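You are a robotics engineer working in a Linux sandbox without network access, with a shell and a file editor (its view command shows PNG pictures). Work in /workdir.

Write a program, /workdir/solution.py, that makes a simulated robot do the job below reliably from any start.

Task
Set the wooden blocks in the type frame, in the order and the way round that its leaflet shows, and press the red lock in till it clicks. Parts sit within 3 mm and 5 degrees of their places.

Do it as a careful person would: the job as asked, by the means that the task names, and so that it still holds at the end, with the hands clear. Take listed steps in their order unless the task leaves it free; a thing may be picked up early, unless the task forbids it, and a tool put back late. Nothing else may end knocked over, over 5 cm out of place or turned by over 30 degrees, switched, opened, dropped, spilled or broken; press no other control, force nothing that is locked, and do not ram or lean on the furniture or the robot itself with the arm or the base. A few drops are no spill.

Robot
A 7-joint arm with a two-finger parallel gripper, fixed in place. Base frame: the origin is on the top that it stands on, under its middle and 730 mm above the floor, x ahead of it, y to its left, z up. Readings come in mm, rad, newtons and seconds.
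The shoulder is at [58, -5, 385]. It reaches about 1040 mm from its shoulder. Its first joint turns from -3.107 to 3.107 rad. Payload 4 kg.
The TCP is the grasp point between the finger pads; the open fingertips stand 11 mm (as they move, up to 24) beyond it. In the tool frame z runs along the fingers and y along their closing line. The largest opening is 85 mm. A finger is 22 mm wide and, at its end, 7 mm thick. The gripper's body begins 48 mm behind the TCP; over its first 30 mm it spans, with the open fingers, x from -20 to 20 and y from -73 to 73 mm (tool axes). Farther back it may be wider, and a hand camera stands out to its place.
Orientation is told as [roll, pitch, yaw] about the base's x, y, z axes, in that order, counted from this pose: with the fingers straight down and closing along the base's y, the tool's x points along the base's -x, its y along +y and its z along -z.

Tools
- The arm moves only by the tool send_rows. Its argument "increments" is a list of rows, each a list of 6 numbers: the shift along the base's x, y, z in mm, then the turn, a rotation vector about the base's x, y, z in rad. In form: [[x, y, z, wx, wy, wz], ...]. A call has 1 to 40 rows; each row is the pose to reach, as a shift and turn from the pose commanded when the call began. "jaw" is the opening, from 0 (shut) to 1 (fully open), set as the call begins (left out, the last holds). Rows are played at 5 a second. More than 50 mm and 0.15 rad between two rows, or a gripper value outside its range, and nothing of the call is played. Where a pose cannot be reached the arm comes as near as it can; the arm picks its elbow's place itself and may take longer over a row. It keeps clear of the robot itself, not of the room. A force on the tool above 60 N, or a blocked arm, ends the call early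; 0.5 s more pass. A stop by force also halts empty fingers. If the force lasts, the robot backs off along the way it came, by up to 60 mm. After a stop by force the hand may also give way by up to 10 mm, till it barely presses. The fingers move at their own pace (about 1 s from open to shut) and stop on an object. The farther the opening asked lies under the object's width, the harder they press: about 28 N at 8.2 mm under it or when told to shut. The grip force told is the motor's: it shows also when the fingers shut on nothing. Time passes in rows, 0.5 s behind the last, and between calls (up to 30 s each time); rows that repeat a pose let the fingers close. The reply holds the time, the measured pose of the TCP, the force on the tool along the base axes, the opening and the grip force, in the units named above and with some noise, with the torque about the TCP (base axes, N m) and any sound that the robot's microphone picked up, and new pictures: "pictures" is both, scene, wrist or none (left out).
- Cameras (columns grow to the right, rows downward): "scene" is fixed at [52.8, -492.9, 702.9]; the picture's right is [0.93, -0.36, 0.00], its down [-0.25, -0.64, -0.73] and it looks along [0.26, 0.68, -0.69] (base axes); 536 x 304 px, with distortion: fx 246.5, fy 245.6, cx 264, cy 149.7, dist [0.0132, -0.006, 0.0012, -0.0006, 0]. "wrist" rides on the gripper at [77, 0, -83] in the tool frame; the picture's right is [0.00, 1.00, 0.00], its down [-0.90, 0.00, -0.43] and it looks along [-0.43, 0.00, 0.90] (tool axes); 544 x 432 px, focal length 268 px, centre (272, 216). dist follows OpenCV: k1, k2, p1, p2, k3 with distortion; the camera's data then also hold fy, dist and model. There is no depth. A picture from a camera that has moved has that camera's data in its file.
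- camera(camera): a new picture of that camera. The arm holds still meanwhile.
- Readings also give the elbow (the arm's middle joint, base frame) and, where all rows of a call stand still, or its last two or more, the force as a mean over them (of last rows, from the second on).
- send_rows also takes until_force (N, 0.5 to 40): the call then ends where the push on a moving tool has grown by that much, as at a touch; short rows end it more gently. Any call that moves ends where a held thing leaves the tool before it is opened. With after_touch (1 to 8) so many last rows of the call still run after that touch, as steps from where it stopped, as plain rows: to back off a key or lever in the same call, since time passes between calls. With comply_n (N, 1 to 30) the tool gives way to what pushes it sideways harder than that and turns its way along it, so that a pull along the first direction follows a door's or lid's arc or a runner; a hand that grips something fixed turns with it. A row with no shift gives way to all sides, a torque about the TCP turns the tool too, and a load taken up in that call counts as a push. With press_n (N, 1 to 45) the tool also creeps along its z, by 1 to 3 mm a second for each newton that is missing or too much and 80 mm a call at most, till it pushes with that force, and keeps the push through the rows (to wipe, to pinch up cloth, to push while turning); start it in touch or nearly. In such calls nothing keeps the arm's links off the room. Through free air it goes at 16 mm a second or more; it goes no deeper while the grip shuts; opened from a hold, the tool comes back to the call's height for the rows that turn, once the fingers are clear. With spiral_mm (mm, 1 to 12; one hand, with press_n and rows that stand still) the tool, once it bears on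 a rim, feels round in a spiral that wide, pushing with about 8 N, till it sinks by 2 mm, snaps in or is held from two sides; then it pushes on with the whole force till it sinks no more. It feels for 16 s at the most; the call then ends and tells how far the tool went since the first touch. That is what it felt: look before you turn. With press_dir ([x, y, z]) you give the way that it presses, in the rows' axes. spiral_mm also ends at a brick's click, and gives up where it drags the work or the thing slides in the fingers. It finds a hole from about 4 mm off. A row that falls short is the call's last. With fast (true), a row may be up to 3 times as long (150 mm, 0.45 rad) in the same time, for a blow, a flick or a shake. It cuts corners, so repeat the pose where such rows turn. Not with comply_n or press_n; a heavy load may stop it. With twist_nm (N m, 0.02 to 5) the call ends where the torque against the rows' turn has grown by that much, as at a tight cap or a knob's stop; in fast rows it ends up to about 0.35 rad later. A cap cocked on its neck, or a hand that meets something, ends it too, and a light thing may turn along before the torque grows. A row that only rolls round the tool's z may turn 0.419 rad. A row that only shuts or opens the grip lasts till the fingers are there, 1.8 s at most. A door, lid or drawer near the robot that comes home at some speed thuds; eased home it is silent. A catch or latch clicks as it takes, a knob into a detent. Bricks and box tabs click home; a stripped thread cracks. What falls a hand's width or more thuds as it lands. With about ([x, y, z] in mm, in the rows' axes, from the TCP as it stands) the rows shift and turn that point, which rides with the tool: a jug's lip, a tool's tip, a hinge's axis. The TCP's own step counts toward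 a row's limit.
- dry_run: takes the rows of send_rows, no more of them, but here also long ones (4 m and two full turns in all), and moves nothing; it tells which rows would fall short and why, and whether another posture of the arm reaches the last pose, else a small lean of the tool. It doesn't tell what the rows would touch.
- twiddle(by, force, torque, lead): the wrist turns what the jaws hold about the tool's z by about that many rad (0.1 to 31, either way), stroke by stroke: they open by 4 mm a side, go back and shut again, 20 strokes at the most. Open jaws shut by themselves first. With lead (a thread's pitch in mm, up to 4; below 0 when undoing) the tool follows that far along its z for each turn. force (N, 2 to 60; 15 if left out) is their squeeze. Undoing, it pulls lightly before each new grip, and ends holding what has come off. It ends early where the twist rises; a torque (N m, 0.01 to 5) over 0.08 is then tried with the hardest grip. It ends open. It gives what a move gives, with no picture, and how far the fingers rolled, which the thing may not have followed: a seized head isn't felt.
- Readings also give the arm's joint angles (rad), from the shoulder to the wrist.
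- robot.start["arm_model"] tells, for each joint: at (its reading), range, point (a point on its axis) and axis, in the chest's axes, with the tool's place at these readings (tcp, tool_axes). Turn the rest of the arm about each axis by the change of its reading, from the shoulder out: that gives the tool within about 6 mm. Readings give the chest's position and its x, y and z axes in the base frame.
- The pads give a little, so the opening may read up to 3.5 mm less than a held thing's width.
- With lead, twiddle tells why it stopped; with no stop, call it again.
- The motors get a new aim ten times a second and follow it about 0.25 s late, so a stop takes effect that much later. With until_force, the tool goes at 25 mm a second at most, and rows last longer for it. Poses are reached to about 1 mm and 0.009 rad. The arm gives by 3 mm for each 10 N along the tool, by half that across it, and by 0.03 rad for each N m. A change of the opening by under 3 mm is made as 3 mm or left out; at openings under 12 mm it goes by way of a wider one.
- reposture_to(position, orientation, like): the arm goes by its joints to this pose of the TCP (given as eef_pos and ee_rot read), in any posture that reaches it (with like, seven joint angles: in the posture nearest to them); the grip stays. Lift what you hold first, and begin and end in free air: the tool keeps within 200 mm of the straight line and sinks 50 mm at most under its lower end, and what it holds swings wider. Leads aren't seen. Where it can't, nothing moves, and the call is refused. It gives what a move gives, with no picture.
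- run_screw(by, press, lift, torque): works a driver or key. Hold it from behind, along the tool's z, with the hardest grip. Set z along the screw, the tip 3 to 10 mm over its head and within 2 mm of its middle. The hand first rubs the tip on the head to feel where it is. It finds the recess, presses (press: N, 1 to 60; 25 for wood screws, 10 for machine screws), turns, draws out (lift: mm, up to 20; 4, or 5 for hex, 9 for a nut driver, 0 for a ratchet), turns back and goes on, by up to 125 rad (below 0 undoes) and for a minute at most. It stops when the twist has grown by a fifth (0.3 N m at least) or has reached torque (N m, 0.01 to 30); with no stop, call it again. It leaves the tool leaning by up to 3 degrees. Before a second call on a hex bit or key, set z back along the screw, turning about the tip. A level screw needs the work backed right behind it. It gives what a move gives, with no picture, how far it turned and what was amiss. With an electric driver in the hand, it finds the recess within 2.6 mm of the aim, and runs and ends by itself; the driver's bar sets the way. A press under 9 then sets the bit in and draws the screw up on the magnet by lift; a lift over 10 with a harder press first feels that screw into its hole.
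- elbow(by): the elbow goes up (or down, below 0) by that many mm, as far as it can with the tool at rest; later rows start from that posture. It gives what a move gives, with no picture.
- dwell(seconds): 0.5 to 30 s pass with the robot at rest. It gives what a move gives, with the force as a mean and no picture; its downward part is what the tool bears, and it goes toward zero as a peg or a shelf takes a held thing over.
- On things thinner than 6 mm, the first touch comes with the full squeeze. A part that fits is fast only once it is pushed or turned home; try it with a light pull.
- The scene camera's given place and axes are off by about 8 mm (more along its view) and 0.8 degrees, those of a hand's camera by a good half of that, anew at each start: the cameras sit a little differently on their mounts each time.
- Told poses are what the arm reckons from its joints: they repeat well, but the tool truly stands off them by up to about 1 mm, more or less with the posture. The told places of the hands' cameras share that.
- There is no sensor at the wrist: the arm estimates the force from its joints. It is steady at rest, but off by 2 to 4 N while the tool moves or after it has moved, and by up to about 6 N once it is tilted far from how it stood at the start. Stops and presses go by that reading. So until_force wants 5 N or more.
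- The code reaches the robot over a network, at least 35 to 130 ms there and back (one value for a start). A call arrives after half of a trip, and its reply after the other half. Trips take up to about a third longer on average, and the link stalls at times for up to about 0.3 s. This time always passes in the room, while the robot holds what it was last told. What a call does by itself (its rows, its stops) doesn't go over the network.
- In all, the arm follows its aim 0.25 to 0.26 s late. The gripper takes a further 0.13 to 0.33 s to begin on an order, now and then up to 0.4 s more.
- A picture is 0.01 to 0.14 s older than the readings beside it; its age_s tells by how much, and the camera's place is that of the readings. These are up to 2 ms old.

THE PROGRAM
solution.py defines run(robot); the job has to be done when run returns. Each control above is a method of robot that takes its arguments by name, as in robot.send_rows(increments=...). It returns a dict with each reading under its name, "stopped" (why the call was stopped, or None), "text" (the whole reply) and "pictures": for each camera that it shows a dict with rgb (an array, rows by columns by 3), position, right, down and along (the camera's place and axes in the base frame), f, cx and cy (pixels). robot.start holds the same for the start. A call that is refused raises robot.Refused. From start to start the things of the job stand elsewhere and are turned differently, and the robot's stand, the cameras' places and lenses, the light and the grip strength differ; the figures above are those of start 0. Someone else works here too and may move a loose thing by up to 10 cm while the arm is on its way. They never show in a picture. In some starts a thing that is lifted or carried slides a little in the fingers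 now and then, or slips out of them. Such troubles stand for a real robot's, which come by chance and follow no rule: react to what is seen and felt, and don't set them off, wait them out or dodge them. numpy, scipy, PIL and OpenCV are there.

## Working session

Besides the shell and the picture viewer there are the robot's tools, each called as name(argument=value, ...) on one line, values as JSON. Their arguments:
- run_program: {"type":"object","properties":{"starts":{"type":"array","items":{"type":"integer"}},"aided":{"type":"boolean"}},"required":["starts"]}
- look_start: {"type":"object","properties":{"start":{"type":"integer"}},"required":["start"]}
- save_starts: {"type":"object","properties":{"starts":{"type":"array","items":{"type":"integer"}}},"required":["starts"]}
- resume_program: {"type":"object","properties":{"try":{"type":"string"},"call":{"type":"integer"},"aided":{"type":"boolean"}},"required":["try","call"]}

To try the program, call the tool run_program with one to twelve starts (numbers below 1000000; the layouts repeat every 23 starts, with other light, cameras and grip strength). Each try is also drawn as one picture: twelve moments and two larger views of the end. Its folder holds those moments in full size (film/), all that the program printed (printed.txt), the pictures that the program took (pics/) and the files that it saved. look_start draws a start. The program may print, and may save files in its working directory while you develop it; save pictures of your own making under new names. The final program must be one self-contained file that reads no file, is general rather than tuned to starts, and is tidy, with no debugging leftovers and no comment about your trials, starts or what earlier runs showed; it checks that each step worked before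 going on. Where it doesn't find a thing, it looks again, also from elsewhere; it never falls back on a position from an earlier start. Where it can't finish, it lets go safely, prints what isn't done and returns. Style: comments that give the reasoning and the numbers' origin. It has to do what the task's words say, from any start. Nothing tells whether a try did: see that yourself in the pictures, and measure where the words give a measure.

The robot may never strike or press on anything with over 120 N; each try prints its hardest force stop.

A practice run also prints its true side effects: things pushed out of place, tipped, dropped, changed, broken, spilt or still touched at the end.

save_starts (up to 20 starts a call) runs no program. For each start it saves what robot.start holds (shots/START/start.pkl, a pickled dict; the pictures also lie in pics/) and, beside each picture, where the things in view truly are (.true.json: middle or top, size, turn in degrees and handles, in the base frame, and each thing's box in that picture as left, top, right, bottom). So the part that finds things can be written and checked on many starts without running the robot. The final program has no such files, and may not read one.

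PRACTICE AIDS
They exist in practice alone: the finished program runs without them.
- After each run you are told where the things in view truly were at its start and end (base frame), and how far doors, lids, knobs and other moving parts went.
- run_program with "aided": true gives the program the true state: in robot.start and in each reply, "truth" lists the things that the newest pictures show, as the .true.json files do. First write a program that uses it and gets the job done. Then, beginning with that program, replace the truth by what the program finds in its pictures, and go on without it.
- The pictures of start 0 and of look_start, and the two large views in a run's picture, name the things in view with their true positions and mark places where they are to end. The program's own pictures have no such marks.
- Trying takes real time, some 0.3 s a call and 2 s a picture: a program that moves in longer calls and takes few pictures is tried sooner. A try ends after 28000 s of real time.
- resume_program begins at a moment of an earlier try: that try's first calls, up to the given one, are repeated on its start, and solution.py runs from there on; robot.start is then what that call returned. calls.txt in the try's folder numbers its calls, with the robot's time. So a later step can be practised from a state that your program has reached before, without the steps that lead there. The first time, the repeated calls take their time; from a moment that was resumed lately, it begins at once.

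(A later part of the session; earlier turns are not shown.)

```bash
cd /workdir && ls && wc -l src/*.py && cat dev.sh final.sh && cat src/a_model.py
```

```text
__pycache__
build.sh
cal.py
cal2.py
cal3.py
dev.py
dev.sh
dv.py
ed.py
exp19.py
final.sh
lib0.py
lint.py
pics
rep.py
rp.py
runs
shim.py
shots
sol_final1.py
solution.py
src
src_v1
src_v2
src_v3
src_v4
src_v5
start0
t1.py
t10.py
t11.py
t12.py
t13.py
t14.py
t15.py
t16.py
t17.py
t18.py
t19.py
t2.py
t20.py
t21.py
t22.py
t23.py
t24.py
t25.py
t26.py
t27.py
t28.py
t29.py
t3.py
t30.py
t31.py
t32.py
t33.py
t34.py
t35.py
t36.py
t37.py
t38.py
t39.py
t4.py
t5.py
t6.py
t7.py
t8.py
t9.py
tmp
  310 src/a_model.py
  253 src/b_vision.py
  286 src/c_parts.py
  178 src/d_arm.py
  321 src/e_plan.py
  512 src/f_job.py
 1860 total
cd /workdir; sh build.sh; sed -i "s/for _ in range(80):/for _ in range(${1:-24}):/" solution.py
cd /workdir; cat src/*.py | grep -v '^ *note(' > solution.py; python3 -m py_compile solution.py
"""Set the wood type in its frame as the leaflet shows, and press the red lock home.

The leaflet reads "set mirror-wise, from the left": drop, T, N, I, R, P, leaf, all
upright when the frame's brass pin is on the right, and last the lock, onto the pin.

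The program finds the frame, calibrates the hand camera on it, and then takes part
after part: look, grip by the two ends, measure how it sits in the fingers, lower it
into the channel by feel, slide it up to its neighbour, look again.  A part that can't
go straight in (out of the wrist's range, hemmed in, tumbled) is first set down afresh;
one that is moved or lost is sought again.  The row is looked over before it is locked.

Lengths are mm, angles rad, forces N.  A pose is a 4 x 4 matrix in the base frame.
"""
import copy
import functools
import itertools

import cv2
import numpy as np
from scipy.spatial.transform import Rotation

# ---------------------------------------------------------------- poses

X, Y, Z = np.eye(3)


def pose(shift=(0, 0, 0), turn=(0, 0, 0)):
    """The pose with this shift and this rotation vector."""
    T = np.eye(4)
    T[:3, :3] = cv2.Rodrigues(np.array(turn, float))[0]
    T[:3, 3] = shift
    return T


def flat(x, y, z, yaw):
    return pose((x, y, z), (0, 0, yaw))


def inverse(T):
    out = np.eye(4)
    out[:3, :3] = T[:3, :3].T
    out[:3, 3] = -T[:3, 3] @ T[:3, :3]
    return out


def apply(T, points):
    return np.asarray(points, float) @ T[:3, :3].T + T[:3, 3]


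def shifted(T, by):
    out = T.copy()
    out[:3, 3] += by
    return out


def turned(T, by):
    """The pose turned about its own origin by a rotation vector in base axes."""
    out = pose(turn=by) @ T
    out[:3, 3] = T[:3, 3]
    return out


def turn_of(T):
    return Rotation.from_matrix(T[:3, :3]).as_rotvec()


def yaw_of(T):
    return np.arctan2(T[1, 0], T[0, 0])


def tilt_of(T):
    return np.arccos(np.clip(T[2, 2], -1, 1))


def wrap(angle):
    return (angle + np.pi) % (2 * np.pi) - np.pi


def gap(A, B):
    """Distance and angle between two poses."""
    return np.linalg.norm(A[:3, 3] - B[:3, 3]), np.linalg.norm(turn_of(inverse(A) @ B))


def unit(v):
    return v / (np.linalg.norm(v, axis=-1, keepdims=True) + 1e-12)


CUBE = np.array(list(itertools.product((-1, 1), repeat=3)), float)


def loft(spacing, a, b):
    """Points filling the solid between two rectangles, each (x from, to, y from, to, z)."""
    a, b, points = np.array(a, float), np.array(b, float), []

    def between(low, high):
        return np.linspace(low, high, int(np.ceil(abs(high - low) / spacing)) + 1)

    for z in between(a[4], b[4]):
        x0, x1, y0, y1, _ = a + (b - a) * (z - a[4]) / (b[4] - a[4])
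        points += itertools.product(between(x0, x1), between(y0, y1), [z])
    return np.array(points)


class Box:
    """A cuboid between two corners given in the axes of a pose."""

    def __init__(self, T, low, high):
        self.into = inverse(T @ pose(np.add(low, high) / 2))
        self.half = np.subtract(high, low) / 2

    def distance(self, points):
        """Signed distance of points from the surface, below 0 inside."""
        x, y, z = d = np.abs(self.into[:3, :3] @ points.T + self.into[:3, 3:]) - self.half[:, None]
        return np.sqrt((np.maximum(d, 0) ** 2).sum(0)) + np.minimum(np.maximum(np.maximum(x, y), z), 0)

    def hides(self, eye, points):
        """Which points lie behind the box, seen from the eye (slab test)."""
        start = apply(self.into, eye)
        way = apply(self.into, points) - start + 1e-9
        a, b = (-self.half - start) / way, (self.half - start) / way
        enter, leave = np.minimum(a, b).max(-1), np.maximum(a, b).min(-1)
        return (enter < leave) & (enter < 0.99) & (leave > 0)


class Post:
    """An upright cylinder."""

    def __init__(self, x, y, radius, bottom, top):
        self.x, self.y, self.radius, self.bottom, self.top = x, y, radius, bottom, top

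    def distance(self, points):
        x, y, z = points.T
        return np.maximum(np.hypot(x - self.x, y - self.y) - self.radius,
                          np.maximum(self.bottom - z, z - self.top))


# ---------------------------------------------------------------- the things of the job
# Sizes are those of the things themselves: outlines measured in calibrated hand-camera
# pictures, heights by touch.  A part's origin is its middle; x runs along the row
# toward the pin, y toward the top of the letter, z out of the printing face.

LENGTH, BODY, RELIEF = 50.0, 21.0, 2.3
NEUTRAL, WOOD, RUDDY, UNKNOWN = range(4)        # colour classes; ruddy is pink or red


def arc(x, y, radius, start, end, n=7):
    a = np.radians(np.linspace(start, end, n))
    return list(zip(x + radius * np.cos(a), y + radius * np.sin(a)))


def along_outline(outline, spacing):
    """Points on a closed polygon's sides, clear of its corners, and the sides' directions."""
    points, ways = [], []
    for a, b in zip(outline, np.roll(outline, -1, axis=0)):
        n = max(1, int(np.linalg.norm(b - a) / spacing))
        points += [a + (b - a) * (i + 1) / (n + 1) for i in range(n)]
        ways += [unit(b - a)] * n
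    return np.array(points), np.array(ways)


class Part:
    """A block or the lock.  The glyph is its outline (anticlockwise), then any hole (clockwise)."""

    def __init__(self, name, width, glyph=(), ink=UNKNOWN, colour=WOOD, either_way=False, bevel=0.1):
        self.name, self.width, self.ink, self.colour = name, width, ink, colour
        self.either_way = either_way            # the same after half a turn
        self.bevel = bevel                      # its rounded edges show this far inside its size
        self.half = np.array([width, LENGTH, BODY]) / 2
        self.corners = CUBE * self.half
        w, l, h = self.half
        self.body = loft(12, (-w, w, -l, l, -h), (-w, w, -l, l, h))
        self.glyph = [np.c_[g, np.full(len(g), BODY / 2)] for g in glyph]

    def box(self, T):
        return Box(T, -self.half, self.half + (RELIEF if self.glyph else 0) * Z)

    def lowest(self, T):
        """The height of its lowest point at a pose."""
        return apply(T, np.vstack([self.corners, *(g + RELIEF * Z for g in self.glyph)]))[:, 2].min()

    def edges(self, eye):
        """The edges seen from the eye: points, directions, and the brighter side if it is known."""
        points, ways, brighter = [], [], []
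        steps = np.linspace(-0.8, 0.8, 11)[:, None]
        for axis, s, t in itertools.product(range(3), (-1, 1), (-1, 1)):
            way, a, b = np.roll(np.eye(3), -axis, axis=0) * [[1], [s], [t]]
            middle = (a + b) * (self.half - self.bevel)
            low, high = sorted(unit(eye - middle) @ n for n in (a, b))
            # A face seen at a grazing angle has two edges too close to tell apart.
            if high > 0.15 and not 0 < low < 0.15:
                points.append(middle + steps * way * self.half)
                ways.append(np.tile(way, (len(steps), 1)))
                brighter.append(np.zeros((len(steps), 3)))
        if unit(eye)[2] > 0.3:
            for outline in self.glyph:
                p, w = along_outline(outline, 3.0)
                # The relief's walls are inked: where they show, the ink ends at their foot.
                p[np.sum(np.cross(w, Z) * (eye - p), axis=1) < 0, 2] += RELIEF
                points.append(p)
                ways.append(w)
                brighter.append(np.cross(w, Z))
        return np.vstack(points), np.vstack(ways), np.vstack(brighter)


BLOCKS = [
    Part("drop", 27, [[(0, 19)] + arc(0, -8, 9.6, 159, 381, 10)], ink=RUDDY),
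    Part("T", 31, [[(13, 20), (-13, 20), (-13, 12.5), (-3.75, 12.5), (-3.75, -20), (3.75, -20),
                    (3.75, 12.5), (13, 12.5)]]),
    Part("N", 40, [[(17.5, 20), (10.3, 20), (-10, -7.2), (-10, 20), (-17.5, 20), (-17.5, -20),
                    (-10.3, -20), (10, 7.2), (10, -20), (17.5, -20)]], either_way=True),
    Part("I", 19, [[(3.75, 20), (-3.75, 20), (-3.75, -20), (3.75, -20)]], either_way=True),
    Part("R", 37, [[(16, 20)] + arc(-3.5, 7.5, 12.5, 90, 264)
                   + [(-15.2, -20), (-7.2, -20), (2.8, -5), (8.5, -5), (8.5, -20), (16, -20)],
                   [(8.5, 2.5)] + arc(-3.5, 7.5, 5, 270, 90, 5) + [(8.5, 12.5)]]),
    Part("P", 34, [[(14.5, 20)] + arc(-2, 7.5, 12.5, 90, 270) + [(7, -5), (7, -20), (14.5, -20)],
                   [(7, 2.5)] + arc(-2, 7.5, 5, 270, 90, 5) + [(7, 12.5)]]),
    Part("leaf", 44, [[(-10.5, 17.6), (-12.4, 10.5), (-11.9, 4.3), (-9.3, -2), (-4.6, -7),
                       (1, -10.5), (6.3, -11.6), (10.8, -19.3), (12.8, -17.7), (8.4, -9.5),
                       (9.4, -2.6), (8.3, 3.7), (5.4, 9.3), (0.4, 14.3), (-5.3, 17.1)]], ink=RUDDY),
]
LOCK = Part("lock", 24, colour=RUDDY, either_way=True, bevel=0.3)
PARTS = BLOCKS + [LOCK]

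# The frame: origin on the bench under its middle, x toward the pin, y toward the leaflet.
FLOOR, RIM = 8.0, 18.0                          # heights of the channel's floor and of its rim
INNER, OUTER, PLATE = (129.4, 25.5), (141.4, 37.5), (163.4, 43.5)       # half sizes
PIN_X, PIN_TOP = 117.0, 21.0


class FrameShape:
    """The frame's edges, with the way the brightness steps across each."""

    @staticmethod
    def edges(eye):
        points, ways, brighter = [], [], []
        for (a, b), facing in ((INNER, -1), (OUTER, 1)):
            p, w = along_outline(np.array([(a, b, RIM), (-a, b, RIM), (-a, -b, RIM), (a, -b, RIM)]),
                                 4.0)
            normal = np.cross(w, Z) * facing
            slant = np.sum(unit(eye - p) * normal, axis=1)
            # The rim's top is darker than the plate, and its walls are darker still.  A wall
            # under 1.5 pixels wide (of 268 to the radian) is lost in the blur.
            wide = slant * (RIM - FLOOR) / np.linalg.norm(eye - p, axis=1) > 1.5 / 268
            for chosen, drop, sign in ((slant < 0, 0, 1), (wide, 0, -1), (wide, RIM - FLOOR, 1)):
                points.append(p[chosen] - drop * Z)
                ways.append(w[chosen])
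                brighter.append(normal[chosen] * sign)
        return np.vstack(points), np.vstack(ways), np.vstack(brighter)

    @staticmethod
    def boxes(T):
        (a, b), (c, d) = INNER, OUTER
        return [Box(T, (-c, b, 0), (c, d, RIM)), Box(T, (-c, -d, 0), (c, -b, RIM)),
                Box(T, (a, -d, 0), (c, d, RIM)), Box(T, (-c, -d, 0), (-a, d, RIM)),
                Box(T, (-PLATE[0], -PLATE[1], 0), (*PLATE, FLOOR))]


class Leaflet:
    """A 420 x 297 sheet on a stand.  Origin in the middle of its foot, y the way it leans."""

    SLOPE = pose(turn=np.radians(63) * X)

    @classmethod
    def edges(cls, eye):
        p, w = along_outline(np.array([(210, 0, 0), (210, 297, 0), (-210, 297, 0), (-210, 0, 0.0)]), 8)
        return apply(cls.SLOPE, p), apply(cls.SLOPE, w), apply(cls.SLOPE, np.cross(Z, w))

    @classmethod
    def box(cls, T):
        """The sheet and the stand behind it, 2 mm larger for the fit's error."""
        return Box(T @ cls.SLOPE, (-212, -2, -175), (212, 299, 2))


# ---------------------------------------------------------------- the robot

# Its stand, measured in its pictures, with 3 mm to spare: a plate that overhangs the bench,
# the foot under it, and the arm's column and the mast with its flange on it.
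OVERHANG = Box(np.eye(4), (-92, -128, 66), (124, 218, 104))
STAND = [OVERHANG, Post(0, 0, 120, -10, 80), Post(60, 0, 60, 80, 440),
         Post(-55, 170, 36, 80, 1200), Post(-55, 170, 47, 80, 113)]

FINGER = 11.0                                   # half a finger's width
CAMERA = np.array([77.0, 0.0, -83.0])


def tip_reach(opening):
    """How far the fingertips stand beyond the TCP: they swing on an arc (felt on the bench)."""
    return np.interp(opening, (0, 17, 34, 51, 68, 85), (24.0, 24.3, 23.1, 21.0, 17.0, 11.0))


def finger_pieces(opening):
    """The convex pieces of both fingers, as points in tool axes."""
    h, tip = opening / 2, tip_reach(opening)
    knuckle = (-20, 20, 5, max(h + 31, 68), -52)
    pieces = [loft(5.5, (-FINGER, FINGER, h, h + 7.5, tip), (-FINGER, FINGER, h, h + 7.5, tip - 39)),
              loft(8, (-7.5, 7.5, h + 7, h + 12, tip - 6), (-8, 8, h + 7, h + 19, tip - 36)),
              loft(14, (-19, 19, h - 3, h + 22, tip - 38), knuckle),
              loft(20, knuckle, (-20, 20, 0, 73, -78))]
    return pieces + [p * (1, -1, 1) for p in pieces]


@functools.lru_cache(maxsize=None)
def hand_points(opening):
    """The fingers, the palm, the wrist up to its bend, the camera, and two housings on the wrist."""
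    return np.vstack(finger_pieces(opening) + [
        loft(25, (-38, 38, -45, 45, -78), (-45, 45, -45, 45, -160)),
        loft(45, (-45, 45, -45, 45, -160), (-50, 50, -60, 60, -330)),
        apply(pose(CAMERA, -0.445 * Y), loft(14, (-14, 14, -14, 14, 0), (-14, 14, -14, 14, -28))),
        loft(25, (50, 72, -47, 47, -138), (50, 72, -47, 47, -163)),
        loft(22, (-56, -56, -22, 22, -82), (-56, -56, -22, 22, -120))])
```

```bash
cd /workdir && cat src/e_plan.py
```

```text
# ---------------------------------------------------------------- planning

CARRY = 42.0        # height of a carried part's underside: 10 over the row, and no far fall
ENTRY = 6.0         # a part goes down this far right of the row, then slides up to it

def slot(part):
    """A part's place in the frame's axes.

    The row has 2.8 mm of slack.  The blocks use half of it, so that the lock goes in freely.
    """
    i = PARTS.index(part)
    x = -INNER[0] + sum(p.width + 0.15 for p in PARTS[:i]) + 0.3 + part.width / 2
    return pose((PIN_X if part is LOCK else x, 0, FLOOR + BODY / 2))


def raised(tool, part, G):
    """The tool pose above this one at which a part, sitting at G in the hand, is at carrying height."""
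    return shifted(tool, max(20.0, CARRY - part.lowest(tool @ G)) * Z)


def off_stand(tool):
    """How far the hand, as it lets go of a part in the row, stays from the robot's stand."""
    return min(thing.distance(apply(tool, hand_points(LENGTH + 8))).min() for thing in STAND)


class Grip:
    """How the fingers take a part.

    G is the held part's pose in the tool's axes; until the fingers have turned it square, it is loose.
    """

    def __init__(self, part, G, loose, spare, cost):
        self.part, self.G, self.loose, self.cost = part, G, loose, cost
        self.axis = int(np.abs(G[1, :3]).argmax())
        self.span = int(2 * part.half[self.axis])
        self.opening = self.span + spare

    def height(self, way):
        """How far the hand stays off the bench when it sets the part down this way up."""
        tool = resting(self.part, (0, 0), 0, way) @ inverse(self.G)
        return apply(tool, hand_points(self.span))[:, 2].min()

    def load(self):
        """Points of the shut hand and of the part in it."""
        return np.vstack([hand_points(self.span), apply(self.G, self.part.body)])


def grips(part, T, axes, leans, shifts, depths, spares, skew=0.0):
    """Ways to take a part that lies at T between two of its faces.

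    The fingers close along one of the part's axes, lean about it, are shifted sideways,
    reach to a depth below the part's middle, open by a spare beyond its width, and may come askew.
    """
    found = []
    for axis, sign, lean, depth in itertools.product(axes, (1, -1), leans, depths):
        closing = sign * T[:3, axis]
        if abs(closing[2]) > 0.6:               # any steeper, and one finger lies under the part
            continue
        down = unit(closing * closing[2] - Z)
        square = pose(T[:3, 3])
        square[:3, :3] = np.c_[np.cross(closing, down), closing, down]
        tip = tip_reach(2 * part.half[axis] - 2)
        pad = loft(2, (-10, 10, 0, 0, tip - 1), (-10, 10, 0, 0, tip - 31))      # 4 square mm a point
        leaning = apply(pose(turn=-lean * Y), pad)
        # The pad's lowest corner goes to that depth below the part's middle, and the patch
        # where it touches the part is centred on it.
        sink = depth - leaning[:, 2].max() - np.cos(lean) - abs(np.sin(lean))
        touching = leaning[:, 2] + sink > -np.abs(down @ T[:3, :3]) @ part.half
        for shift, spare in itertools.product(shifts, spares) if touching.any() else ():
            hand = pose((-leaning[touching, 0].mean(), 0, sink), -lean * Y)
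            G, loose = (inverse(square @ flat(shift, 0, 0, turn) @ hand) @ T for turn in (0, skew))
            area = 4 * np.all(np.abs(apply(inverse(G), pad)) < part.half, axis=1).sum()
            # The hand's lean when it sets the part down, upright or else on an edge.
            later = abs(np.arccos(np.clip(-G[2, 2], -1, 1)) - np.pi / 2 * (T[2, 2] < -0.7))
            # A square, centred, deep grip with wide fingers is the safest.
            cost = (20 * max(abs(lean), later) + 0.5 * abs(shift) + 0.6 * (14 - spare)
                    - 0.3 * depth + 0.1 * max(0, 180 - area) + 100 * abs(skew))
            if area > 70:                       # square mm; about a third of the usual hold
                found.append(Grip(part, G, loose, spare, cost))
    return found


def row_grips(part, T):
    """Grips with which the part can go into the channel.

    They take it by its ends and stop 1 mm above its middle: that is 1.5 above the rim.
    A part that lies aslant in the frame may leave room only for a shallower grip.
    """
    return grips(part, T, axes=(1,), leans=np.arange(-0.36, 0.4, 0.12),
                 shifts=(0, -2.5, 2.5, -5, 5, -9, 9), depths=(-1, -4), spares=(14, 8))


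class Room:
    """What is known of the bench, and the search for ways through it."""

    def __init__(self, arm):
        self.arm = arm
        self.frame, self.leaflet, self.leftmost = None, None, None
        self.fixed, self.screens = STAND, [OVERHANG]
        self.parts = {}                         # the pose of each part whose place is known
        self.seated = {}                        # those set in the channel: how far right of their slots

    def furnish(self, frame, leaflet):
        self.frame, self.leaflet, self.screens = frame, leaflet, [OVERHANG, Leaflet.box(leaflet)]
        # Beside the job's 80 cm of bench lie other jobs' low things, and their leaflets behind.
        self.fixed = STAND + FrameShape.boxes(frame) + [
            Leaflet.box(leaflet), Box(frame, (-900, 430, 0), (900, 600, 900)),
            Box(frame, (400, -130, 0), (500, 130, 28)), Box(frame, (500, -240, 0), (900, 430, 45)),
            Box(frame, (-900, -240, 0), (-420, 430, 45)),
            Box(frame, (460, 160, 0), (900, 430, 270)), Box(frame, (-900, 160, 0), (-460, 430, 270))]
        # The upright hand works in the channel from this x on.
        self.leftmost = max((x + 5 for x in range(-125, 50, 5)
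                             if off_stand(frame @ pose((x, 0, RIM + tip_reach(LENGTH))) @ DOWN) < 10),
                            default=-INNER[0])

    def short(self, part):
        """How far right of its slot a part stands in the channel, or will be left there.

        Where the stand bars the hand from a slot, the parts that follow push it the rest of the way.
        """
        return self.seated.get(part, max(0, self.leftmost - slot(part)[0, 3]))

    def berth(self, part):
        return shifted(slot(part), self.short(part) * X)

    def push(self, part):
        """How far a part has to push the row on its way to its berth."""
        return max(0, min(self.seated.values(), default=0) - self.short(part))

    def seat(self, part):
        """Record that a part has been slid to its berth, with those before it pushed along."""
        self.seated = {p: min(self.short(p), self.short(part)) for p in (*self.seated, part)}
        self.parts.update({p: self.frame @ self.berth(p) for p in (*self.parts, part) if p in self.seated})

    def at_berth(self, part, T):
        """Whether a pose is the part's berth, by the task's 3 mm and 5 degrees.

        Along the row 4 mm will do, as each part pushes the one before it home.
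        """
        off = inverse(self.frame @ self.berth(part)) @ T
        return np.all(np.abs(off[:3, 3]) < (4, 3, 3)) and any(
            gap(off, pose(turn=k * np.pi * Z))[1] < np.radians(5) for k in range(1 + part.either_way))

    def in_row(self, part):
        return part in self.seated and part in self.parts and self.at_berth(part, self.parts[part])

    def due(self):
        return next((p for p in BLOCKS if not self.in_row(p)), LOCK)

    def on_frame(self, part):
        return np.all(np.abs(apply(inverse(self.frame), self.parts[part][:3, 3])[:2]) < np.add(PLATE, 12))

    def enter(self, part, T, frame):
        """Record a part's pose from a picture that has the frame at this pose.

        In the row, the channel tells it better than the picture.
        """
        placed = part in self.seated and self.at_berth(part, self.frame @ inverse(frame) @ T)
        self.parts[part] = self.frame @ self.berth(part) if placed else T

    def in_the_way(self):
        """A later part that has to leave the frame before the due one can go in, else None."""
        due = self.due()
        later = [p for p in PARTS[PARTS.index(due) + 1:] if p in self.parts and self.on_frame(p)]
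        # While the part is merely out of sight, those that stand in their places stay.
        return max((p for p in later if due in self.parts or not self.in_row(p)), default=None,
                   key=lambda p: (round(self.parts[p][2, 3]), PARTS.index(p)))

    def neighbours(self, part):
        """The loose parts within the hand's width of a part, the nearest first."""
        apart = {p: gap(T, self.parts[part])[0] for p, T in self.parts.items()}
        return sorted((p for p in apart if 0 < apart[p] < 90 and not self.in_row(p)), key=apart.get)

    def clearance(self, tool, points, but=None):
        """The least distance of points, given in the tool's axes, from anything."""
        points = apply(tool, points)
        things = self.fixed + [p.box(T) for p, T in self.parts.items() if p is not but]
        return min(points[:, 2].min(), *(thing.distance(points).min() for thing in things))

    def lane(self, tool, grip, opening):
        """The least clearance of the hand, shut and open, on its way down to a part and back."""
        top = raised(tool, grip.part, grip.G)
        if not (self.arm.reaches(tool) and self.arm.reaches(top)):
            return -np.inf
        least = np.inf
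        for share, width in ((0, opening), (0, grip.span), (0.3, opening), (1, opening)):
            least = min(least, self.clearance(blend(tool, top, share), hand_points(width), grip.part))
            if least < 0:
                break
        return least

    def takes(self, candidates, T):
        """Those of the grips that the hand can reach at a part's pose, the best first."""
        rated = []
        for grip in sorted(candidates, key=lambda g: g.cost):
            tool = T @ inverse(grip.loose)
            room = self.lane(tool, grip, grip.opening)
            if room > 1.0:
                cost = grip.cost + 3 * max(0, 4 - room) + 2 * max(0, abs(self.arm.polar(tool)[3]) - 1.8)
                rated.append((cost, grip))
            # No grip further down the list can beat one that is cheaper than its bare cost.
            while rated and min(c for c, _ in rated) <= grip.cost + 1e-6:
                rated.sort(key=lambda r: r[0])
                yield rated.pop(0)[1]
        yield from (grip for _, grip in sorted(rated, key=lambda r: r[0]))

    def way_in(self, grip, spare=0.0):
        """The part's pose at its berth if this grip can set it there, else None."""
        place, back = self.frame @ self.berth(grip.part), self.push(grip.part) * self.frame[:3, 0]
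        tools = [place @ pose(turn=k * np.pi * Z) @ inverse(grip.G) for k in range(1 + grip.part.either_way)]
        tools = [T for T in tools if grip.axis == 1 and self.arm.reaches(T, spare) and off_stand(T) > 3
                 and self.lane(shifted(T, back), grip, grip.span + 8) > 0.4]
        return min(tools, key=lambda T: abs(self.arm.polar(T)[3])) @ grip.G if tools else None

    def way_down(self, grip, near, ways):
        """A pose on the bench, one of these ways up, at which this grip can leave the part, else None."""
        part = grip.part
        spots = apply(self.frame, [(x, y, 0) for x in range(-320, 321, 20) for y in range(-180, 181, 20)])
        things = self.fixed + [p.box(T) for p, T in self.parts.items() if p is not part]
        room = np.min([thing.distance(spots + 5 * Z) for thing in things], axis=0)
        radius = np.linalg.norm((spots - self.arm.shoulder)[:, :2], axis=1)
        # Room for the part's half diagonal and a finger, at an easy distance for the arm.
        spots = spots[(room > 55) & (radius > 280) & (radius < 620)]
        spots = spots[np.argsort(np.linalg.norm(spots - near[:3, 3], axis=1))][:120:4]
        ways = [way for way in ways if grip.height(way) > 1]
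        for way, spot, turn in itertools.product(ways, spots, (0, 1, -1, 2, -2, 3, -3, 4)):
            T = resting(part, spot[:2], yaw_of(self.frame) + turn * np.pi / 4, way)
            if self.lane(T @ inverse(grip.G), grip, grip.span + 14) > min(3, grip.height(way) - 0.5) and (
                    way is not UPRIGHT or part is not self.due() or self.straight_in(part, T)):
                return T
        return None

    def straight_in(self, part, T):
        """A grip that takes the part from this pose into the row, else None."""
        able = self.takes(row_grips(part, T), T)
        # The part may come to sit in the fingers up to 0.03 rad otherwise than planned.
        return next((grip for grip in able if self.way_in(grip, spare=0.03) is not None), None)

    def plan(self, part):
        """The grip to take a part with: one that leads into the row, else one to set it down afresh."""
        T = self.parts[part]
        grip = self.straight_in(part, T) if part is self.due() and T[2, 2] > 0.7 else None
        if grip:
            return grip
        if part is self.due() and all(self.way_in(g, 0.03) is None for g in row_grips(part, slot(part))):
            raise Stuck(f"the hand can't get at the place of the {part.name}")
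        any_way = functools.partial(grips, part, T, leans=np.arange(-1.2 if T[2, 2] < 0.7 else -0.75, 0.8, 0.15),
                                    shifts=(0, -4, 4, -8, 8, -12, 12, -17, 17, -22, 22), depths=(7, 4, -1, -5, -12))
        # In a tight corner the fingers may come askew at the long sides, opened the wider for it.
        candidates = any_way(axes=(0, 1), spares=(14, 7)) + [
            grip for skew in (-0.6, -0.3, 0.3, 0.6) for grip in any_way(axes=(0,), spares=(28,), skew=skew)]
        # A part that lies on its face needs two quarter turns, with a new grip between them.
        # One that can't be turned where it lies is first brought into the open.
        for ways in ([UPRIGHT], ON_EDGE, [FACE_DOWN])[:2 - round(T[2, 2])]:
            able = (g for g in candidates if max(map(g.height, ways)) > 3)
            grip = next((g for g in self.takes(able, T) if self.way_down(g, T, ways) is not None), None)
            if grip:
                return grip
        return None

    def route(self, goal, points):
        """Rows to the goal that keep these points of the hand clear of things, or None."""
        arm = self.arm
        start, end = arm.here(), arm.polar(goal)
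        ends = [(T, self.clearance(T, points) - 1) for T in (arm.aim, goal)]
        slack = min(0.01, arm.slack(arm.aim) - 0.01)

        def free(T):
            """8 mm of room is asked, but less near an end of the way that lies in a tight spot."""
            room = min(8.0, *(there + gap(T, end)[0] / 25 for end, there in ends))
            return arm.slack(T) > slack and self.clearance(T, points) > room

        # If the direct way is barred, go by a point at which the wrist does its turning.
        low, high = sorted((start[0], end[0]))
        top = max(start[2], end[2])
        hubs = np.array(list(itertools.product(np.arange(low - 0.4, high + 0.41, 0.2),
                                               range(250, 651, 80), {top, top + 50, max(top, 310)})))
        points_at = np.array([arm.from_polar(np.r_[hub, 0, 0, 0])[:3, 3] for hub in hubs])
        length = sum(np.linalg.norm(points_at - T[:3, 3], axis=1) for T in (arm.aim, goal))
        detours = [[]] + [[np.r_[hub, start[3:]], np.r_[hub, end[3:]]]
                          for hub in hubs[np.argsort(length + 2 * hubs[:, 2])]]
        for detour in detours:
            poses = arm.sweep([start, *detour, end], 30)
            if all(map(free, poses)):
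                return poses
        return None

    def unwind(self, points, **options):
        """Turn the wrist back to its plain posture.

        That swings the hand by up to 200 mm, the least where it is nearly in line with the
        forearm: low and close to the base.  There, a spot far from the leaflet is taken.
        """
        arm = self.arm
        roll = np.clip(arm.here()[3] - arm.joints[6], -2, 2)    # the last joint near its middle
        # Farther left than 1.2 rad, the elbow would meet the mast.
        bearings = np.linspace(-1.5, 1.2, 10)
        spots = [arm.from_polar([bearing, 280, 140, roll, 0, 0]) for bearing in bearings]

        def cost(T):
            room = Leaflet.box(self.leaflet).distance(apply(T, points)).min()
            return gap(T, arm.aim)[0] / 10 - min(200, room)

        for spot in sorted(filter(arm.reaches, spots), key=cost)[:3]:
            poses = self.route(spot, points)
            if poses is not None and arm.journey(poses, **options) and arm.reposture():
                note('UNWOUND', arm.joints)
                return

    def travel(self, goal, points, **options):
        """Go there with these points of the hand clear of things.  True if the hand arrives."""
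        if self.leaflet is not None and self.arm.wound(goal):
            self.unwind(points, **options)
        poses = self.route(goal, points)
        return poses is not None and self.arm.journey(poses, **options)

    def go(self, goal, opening):
        """Take the empty hand there, opening it on the way."""
        return self.travel(goal, hand_points(opening), jaw=opening / 85)
```

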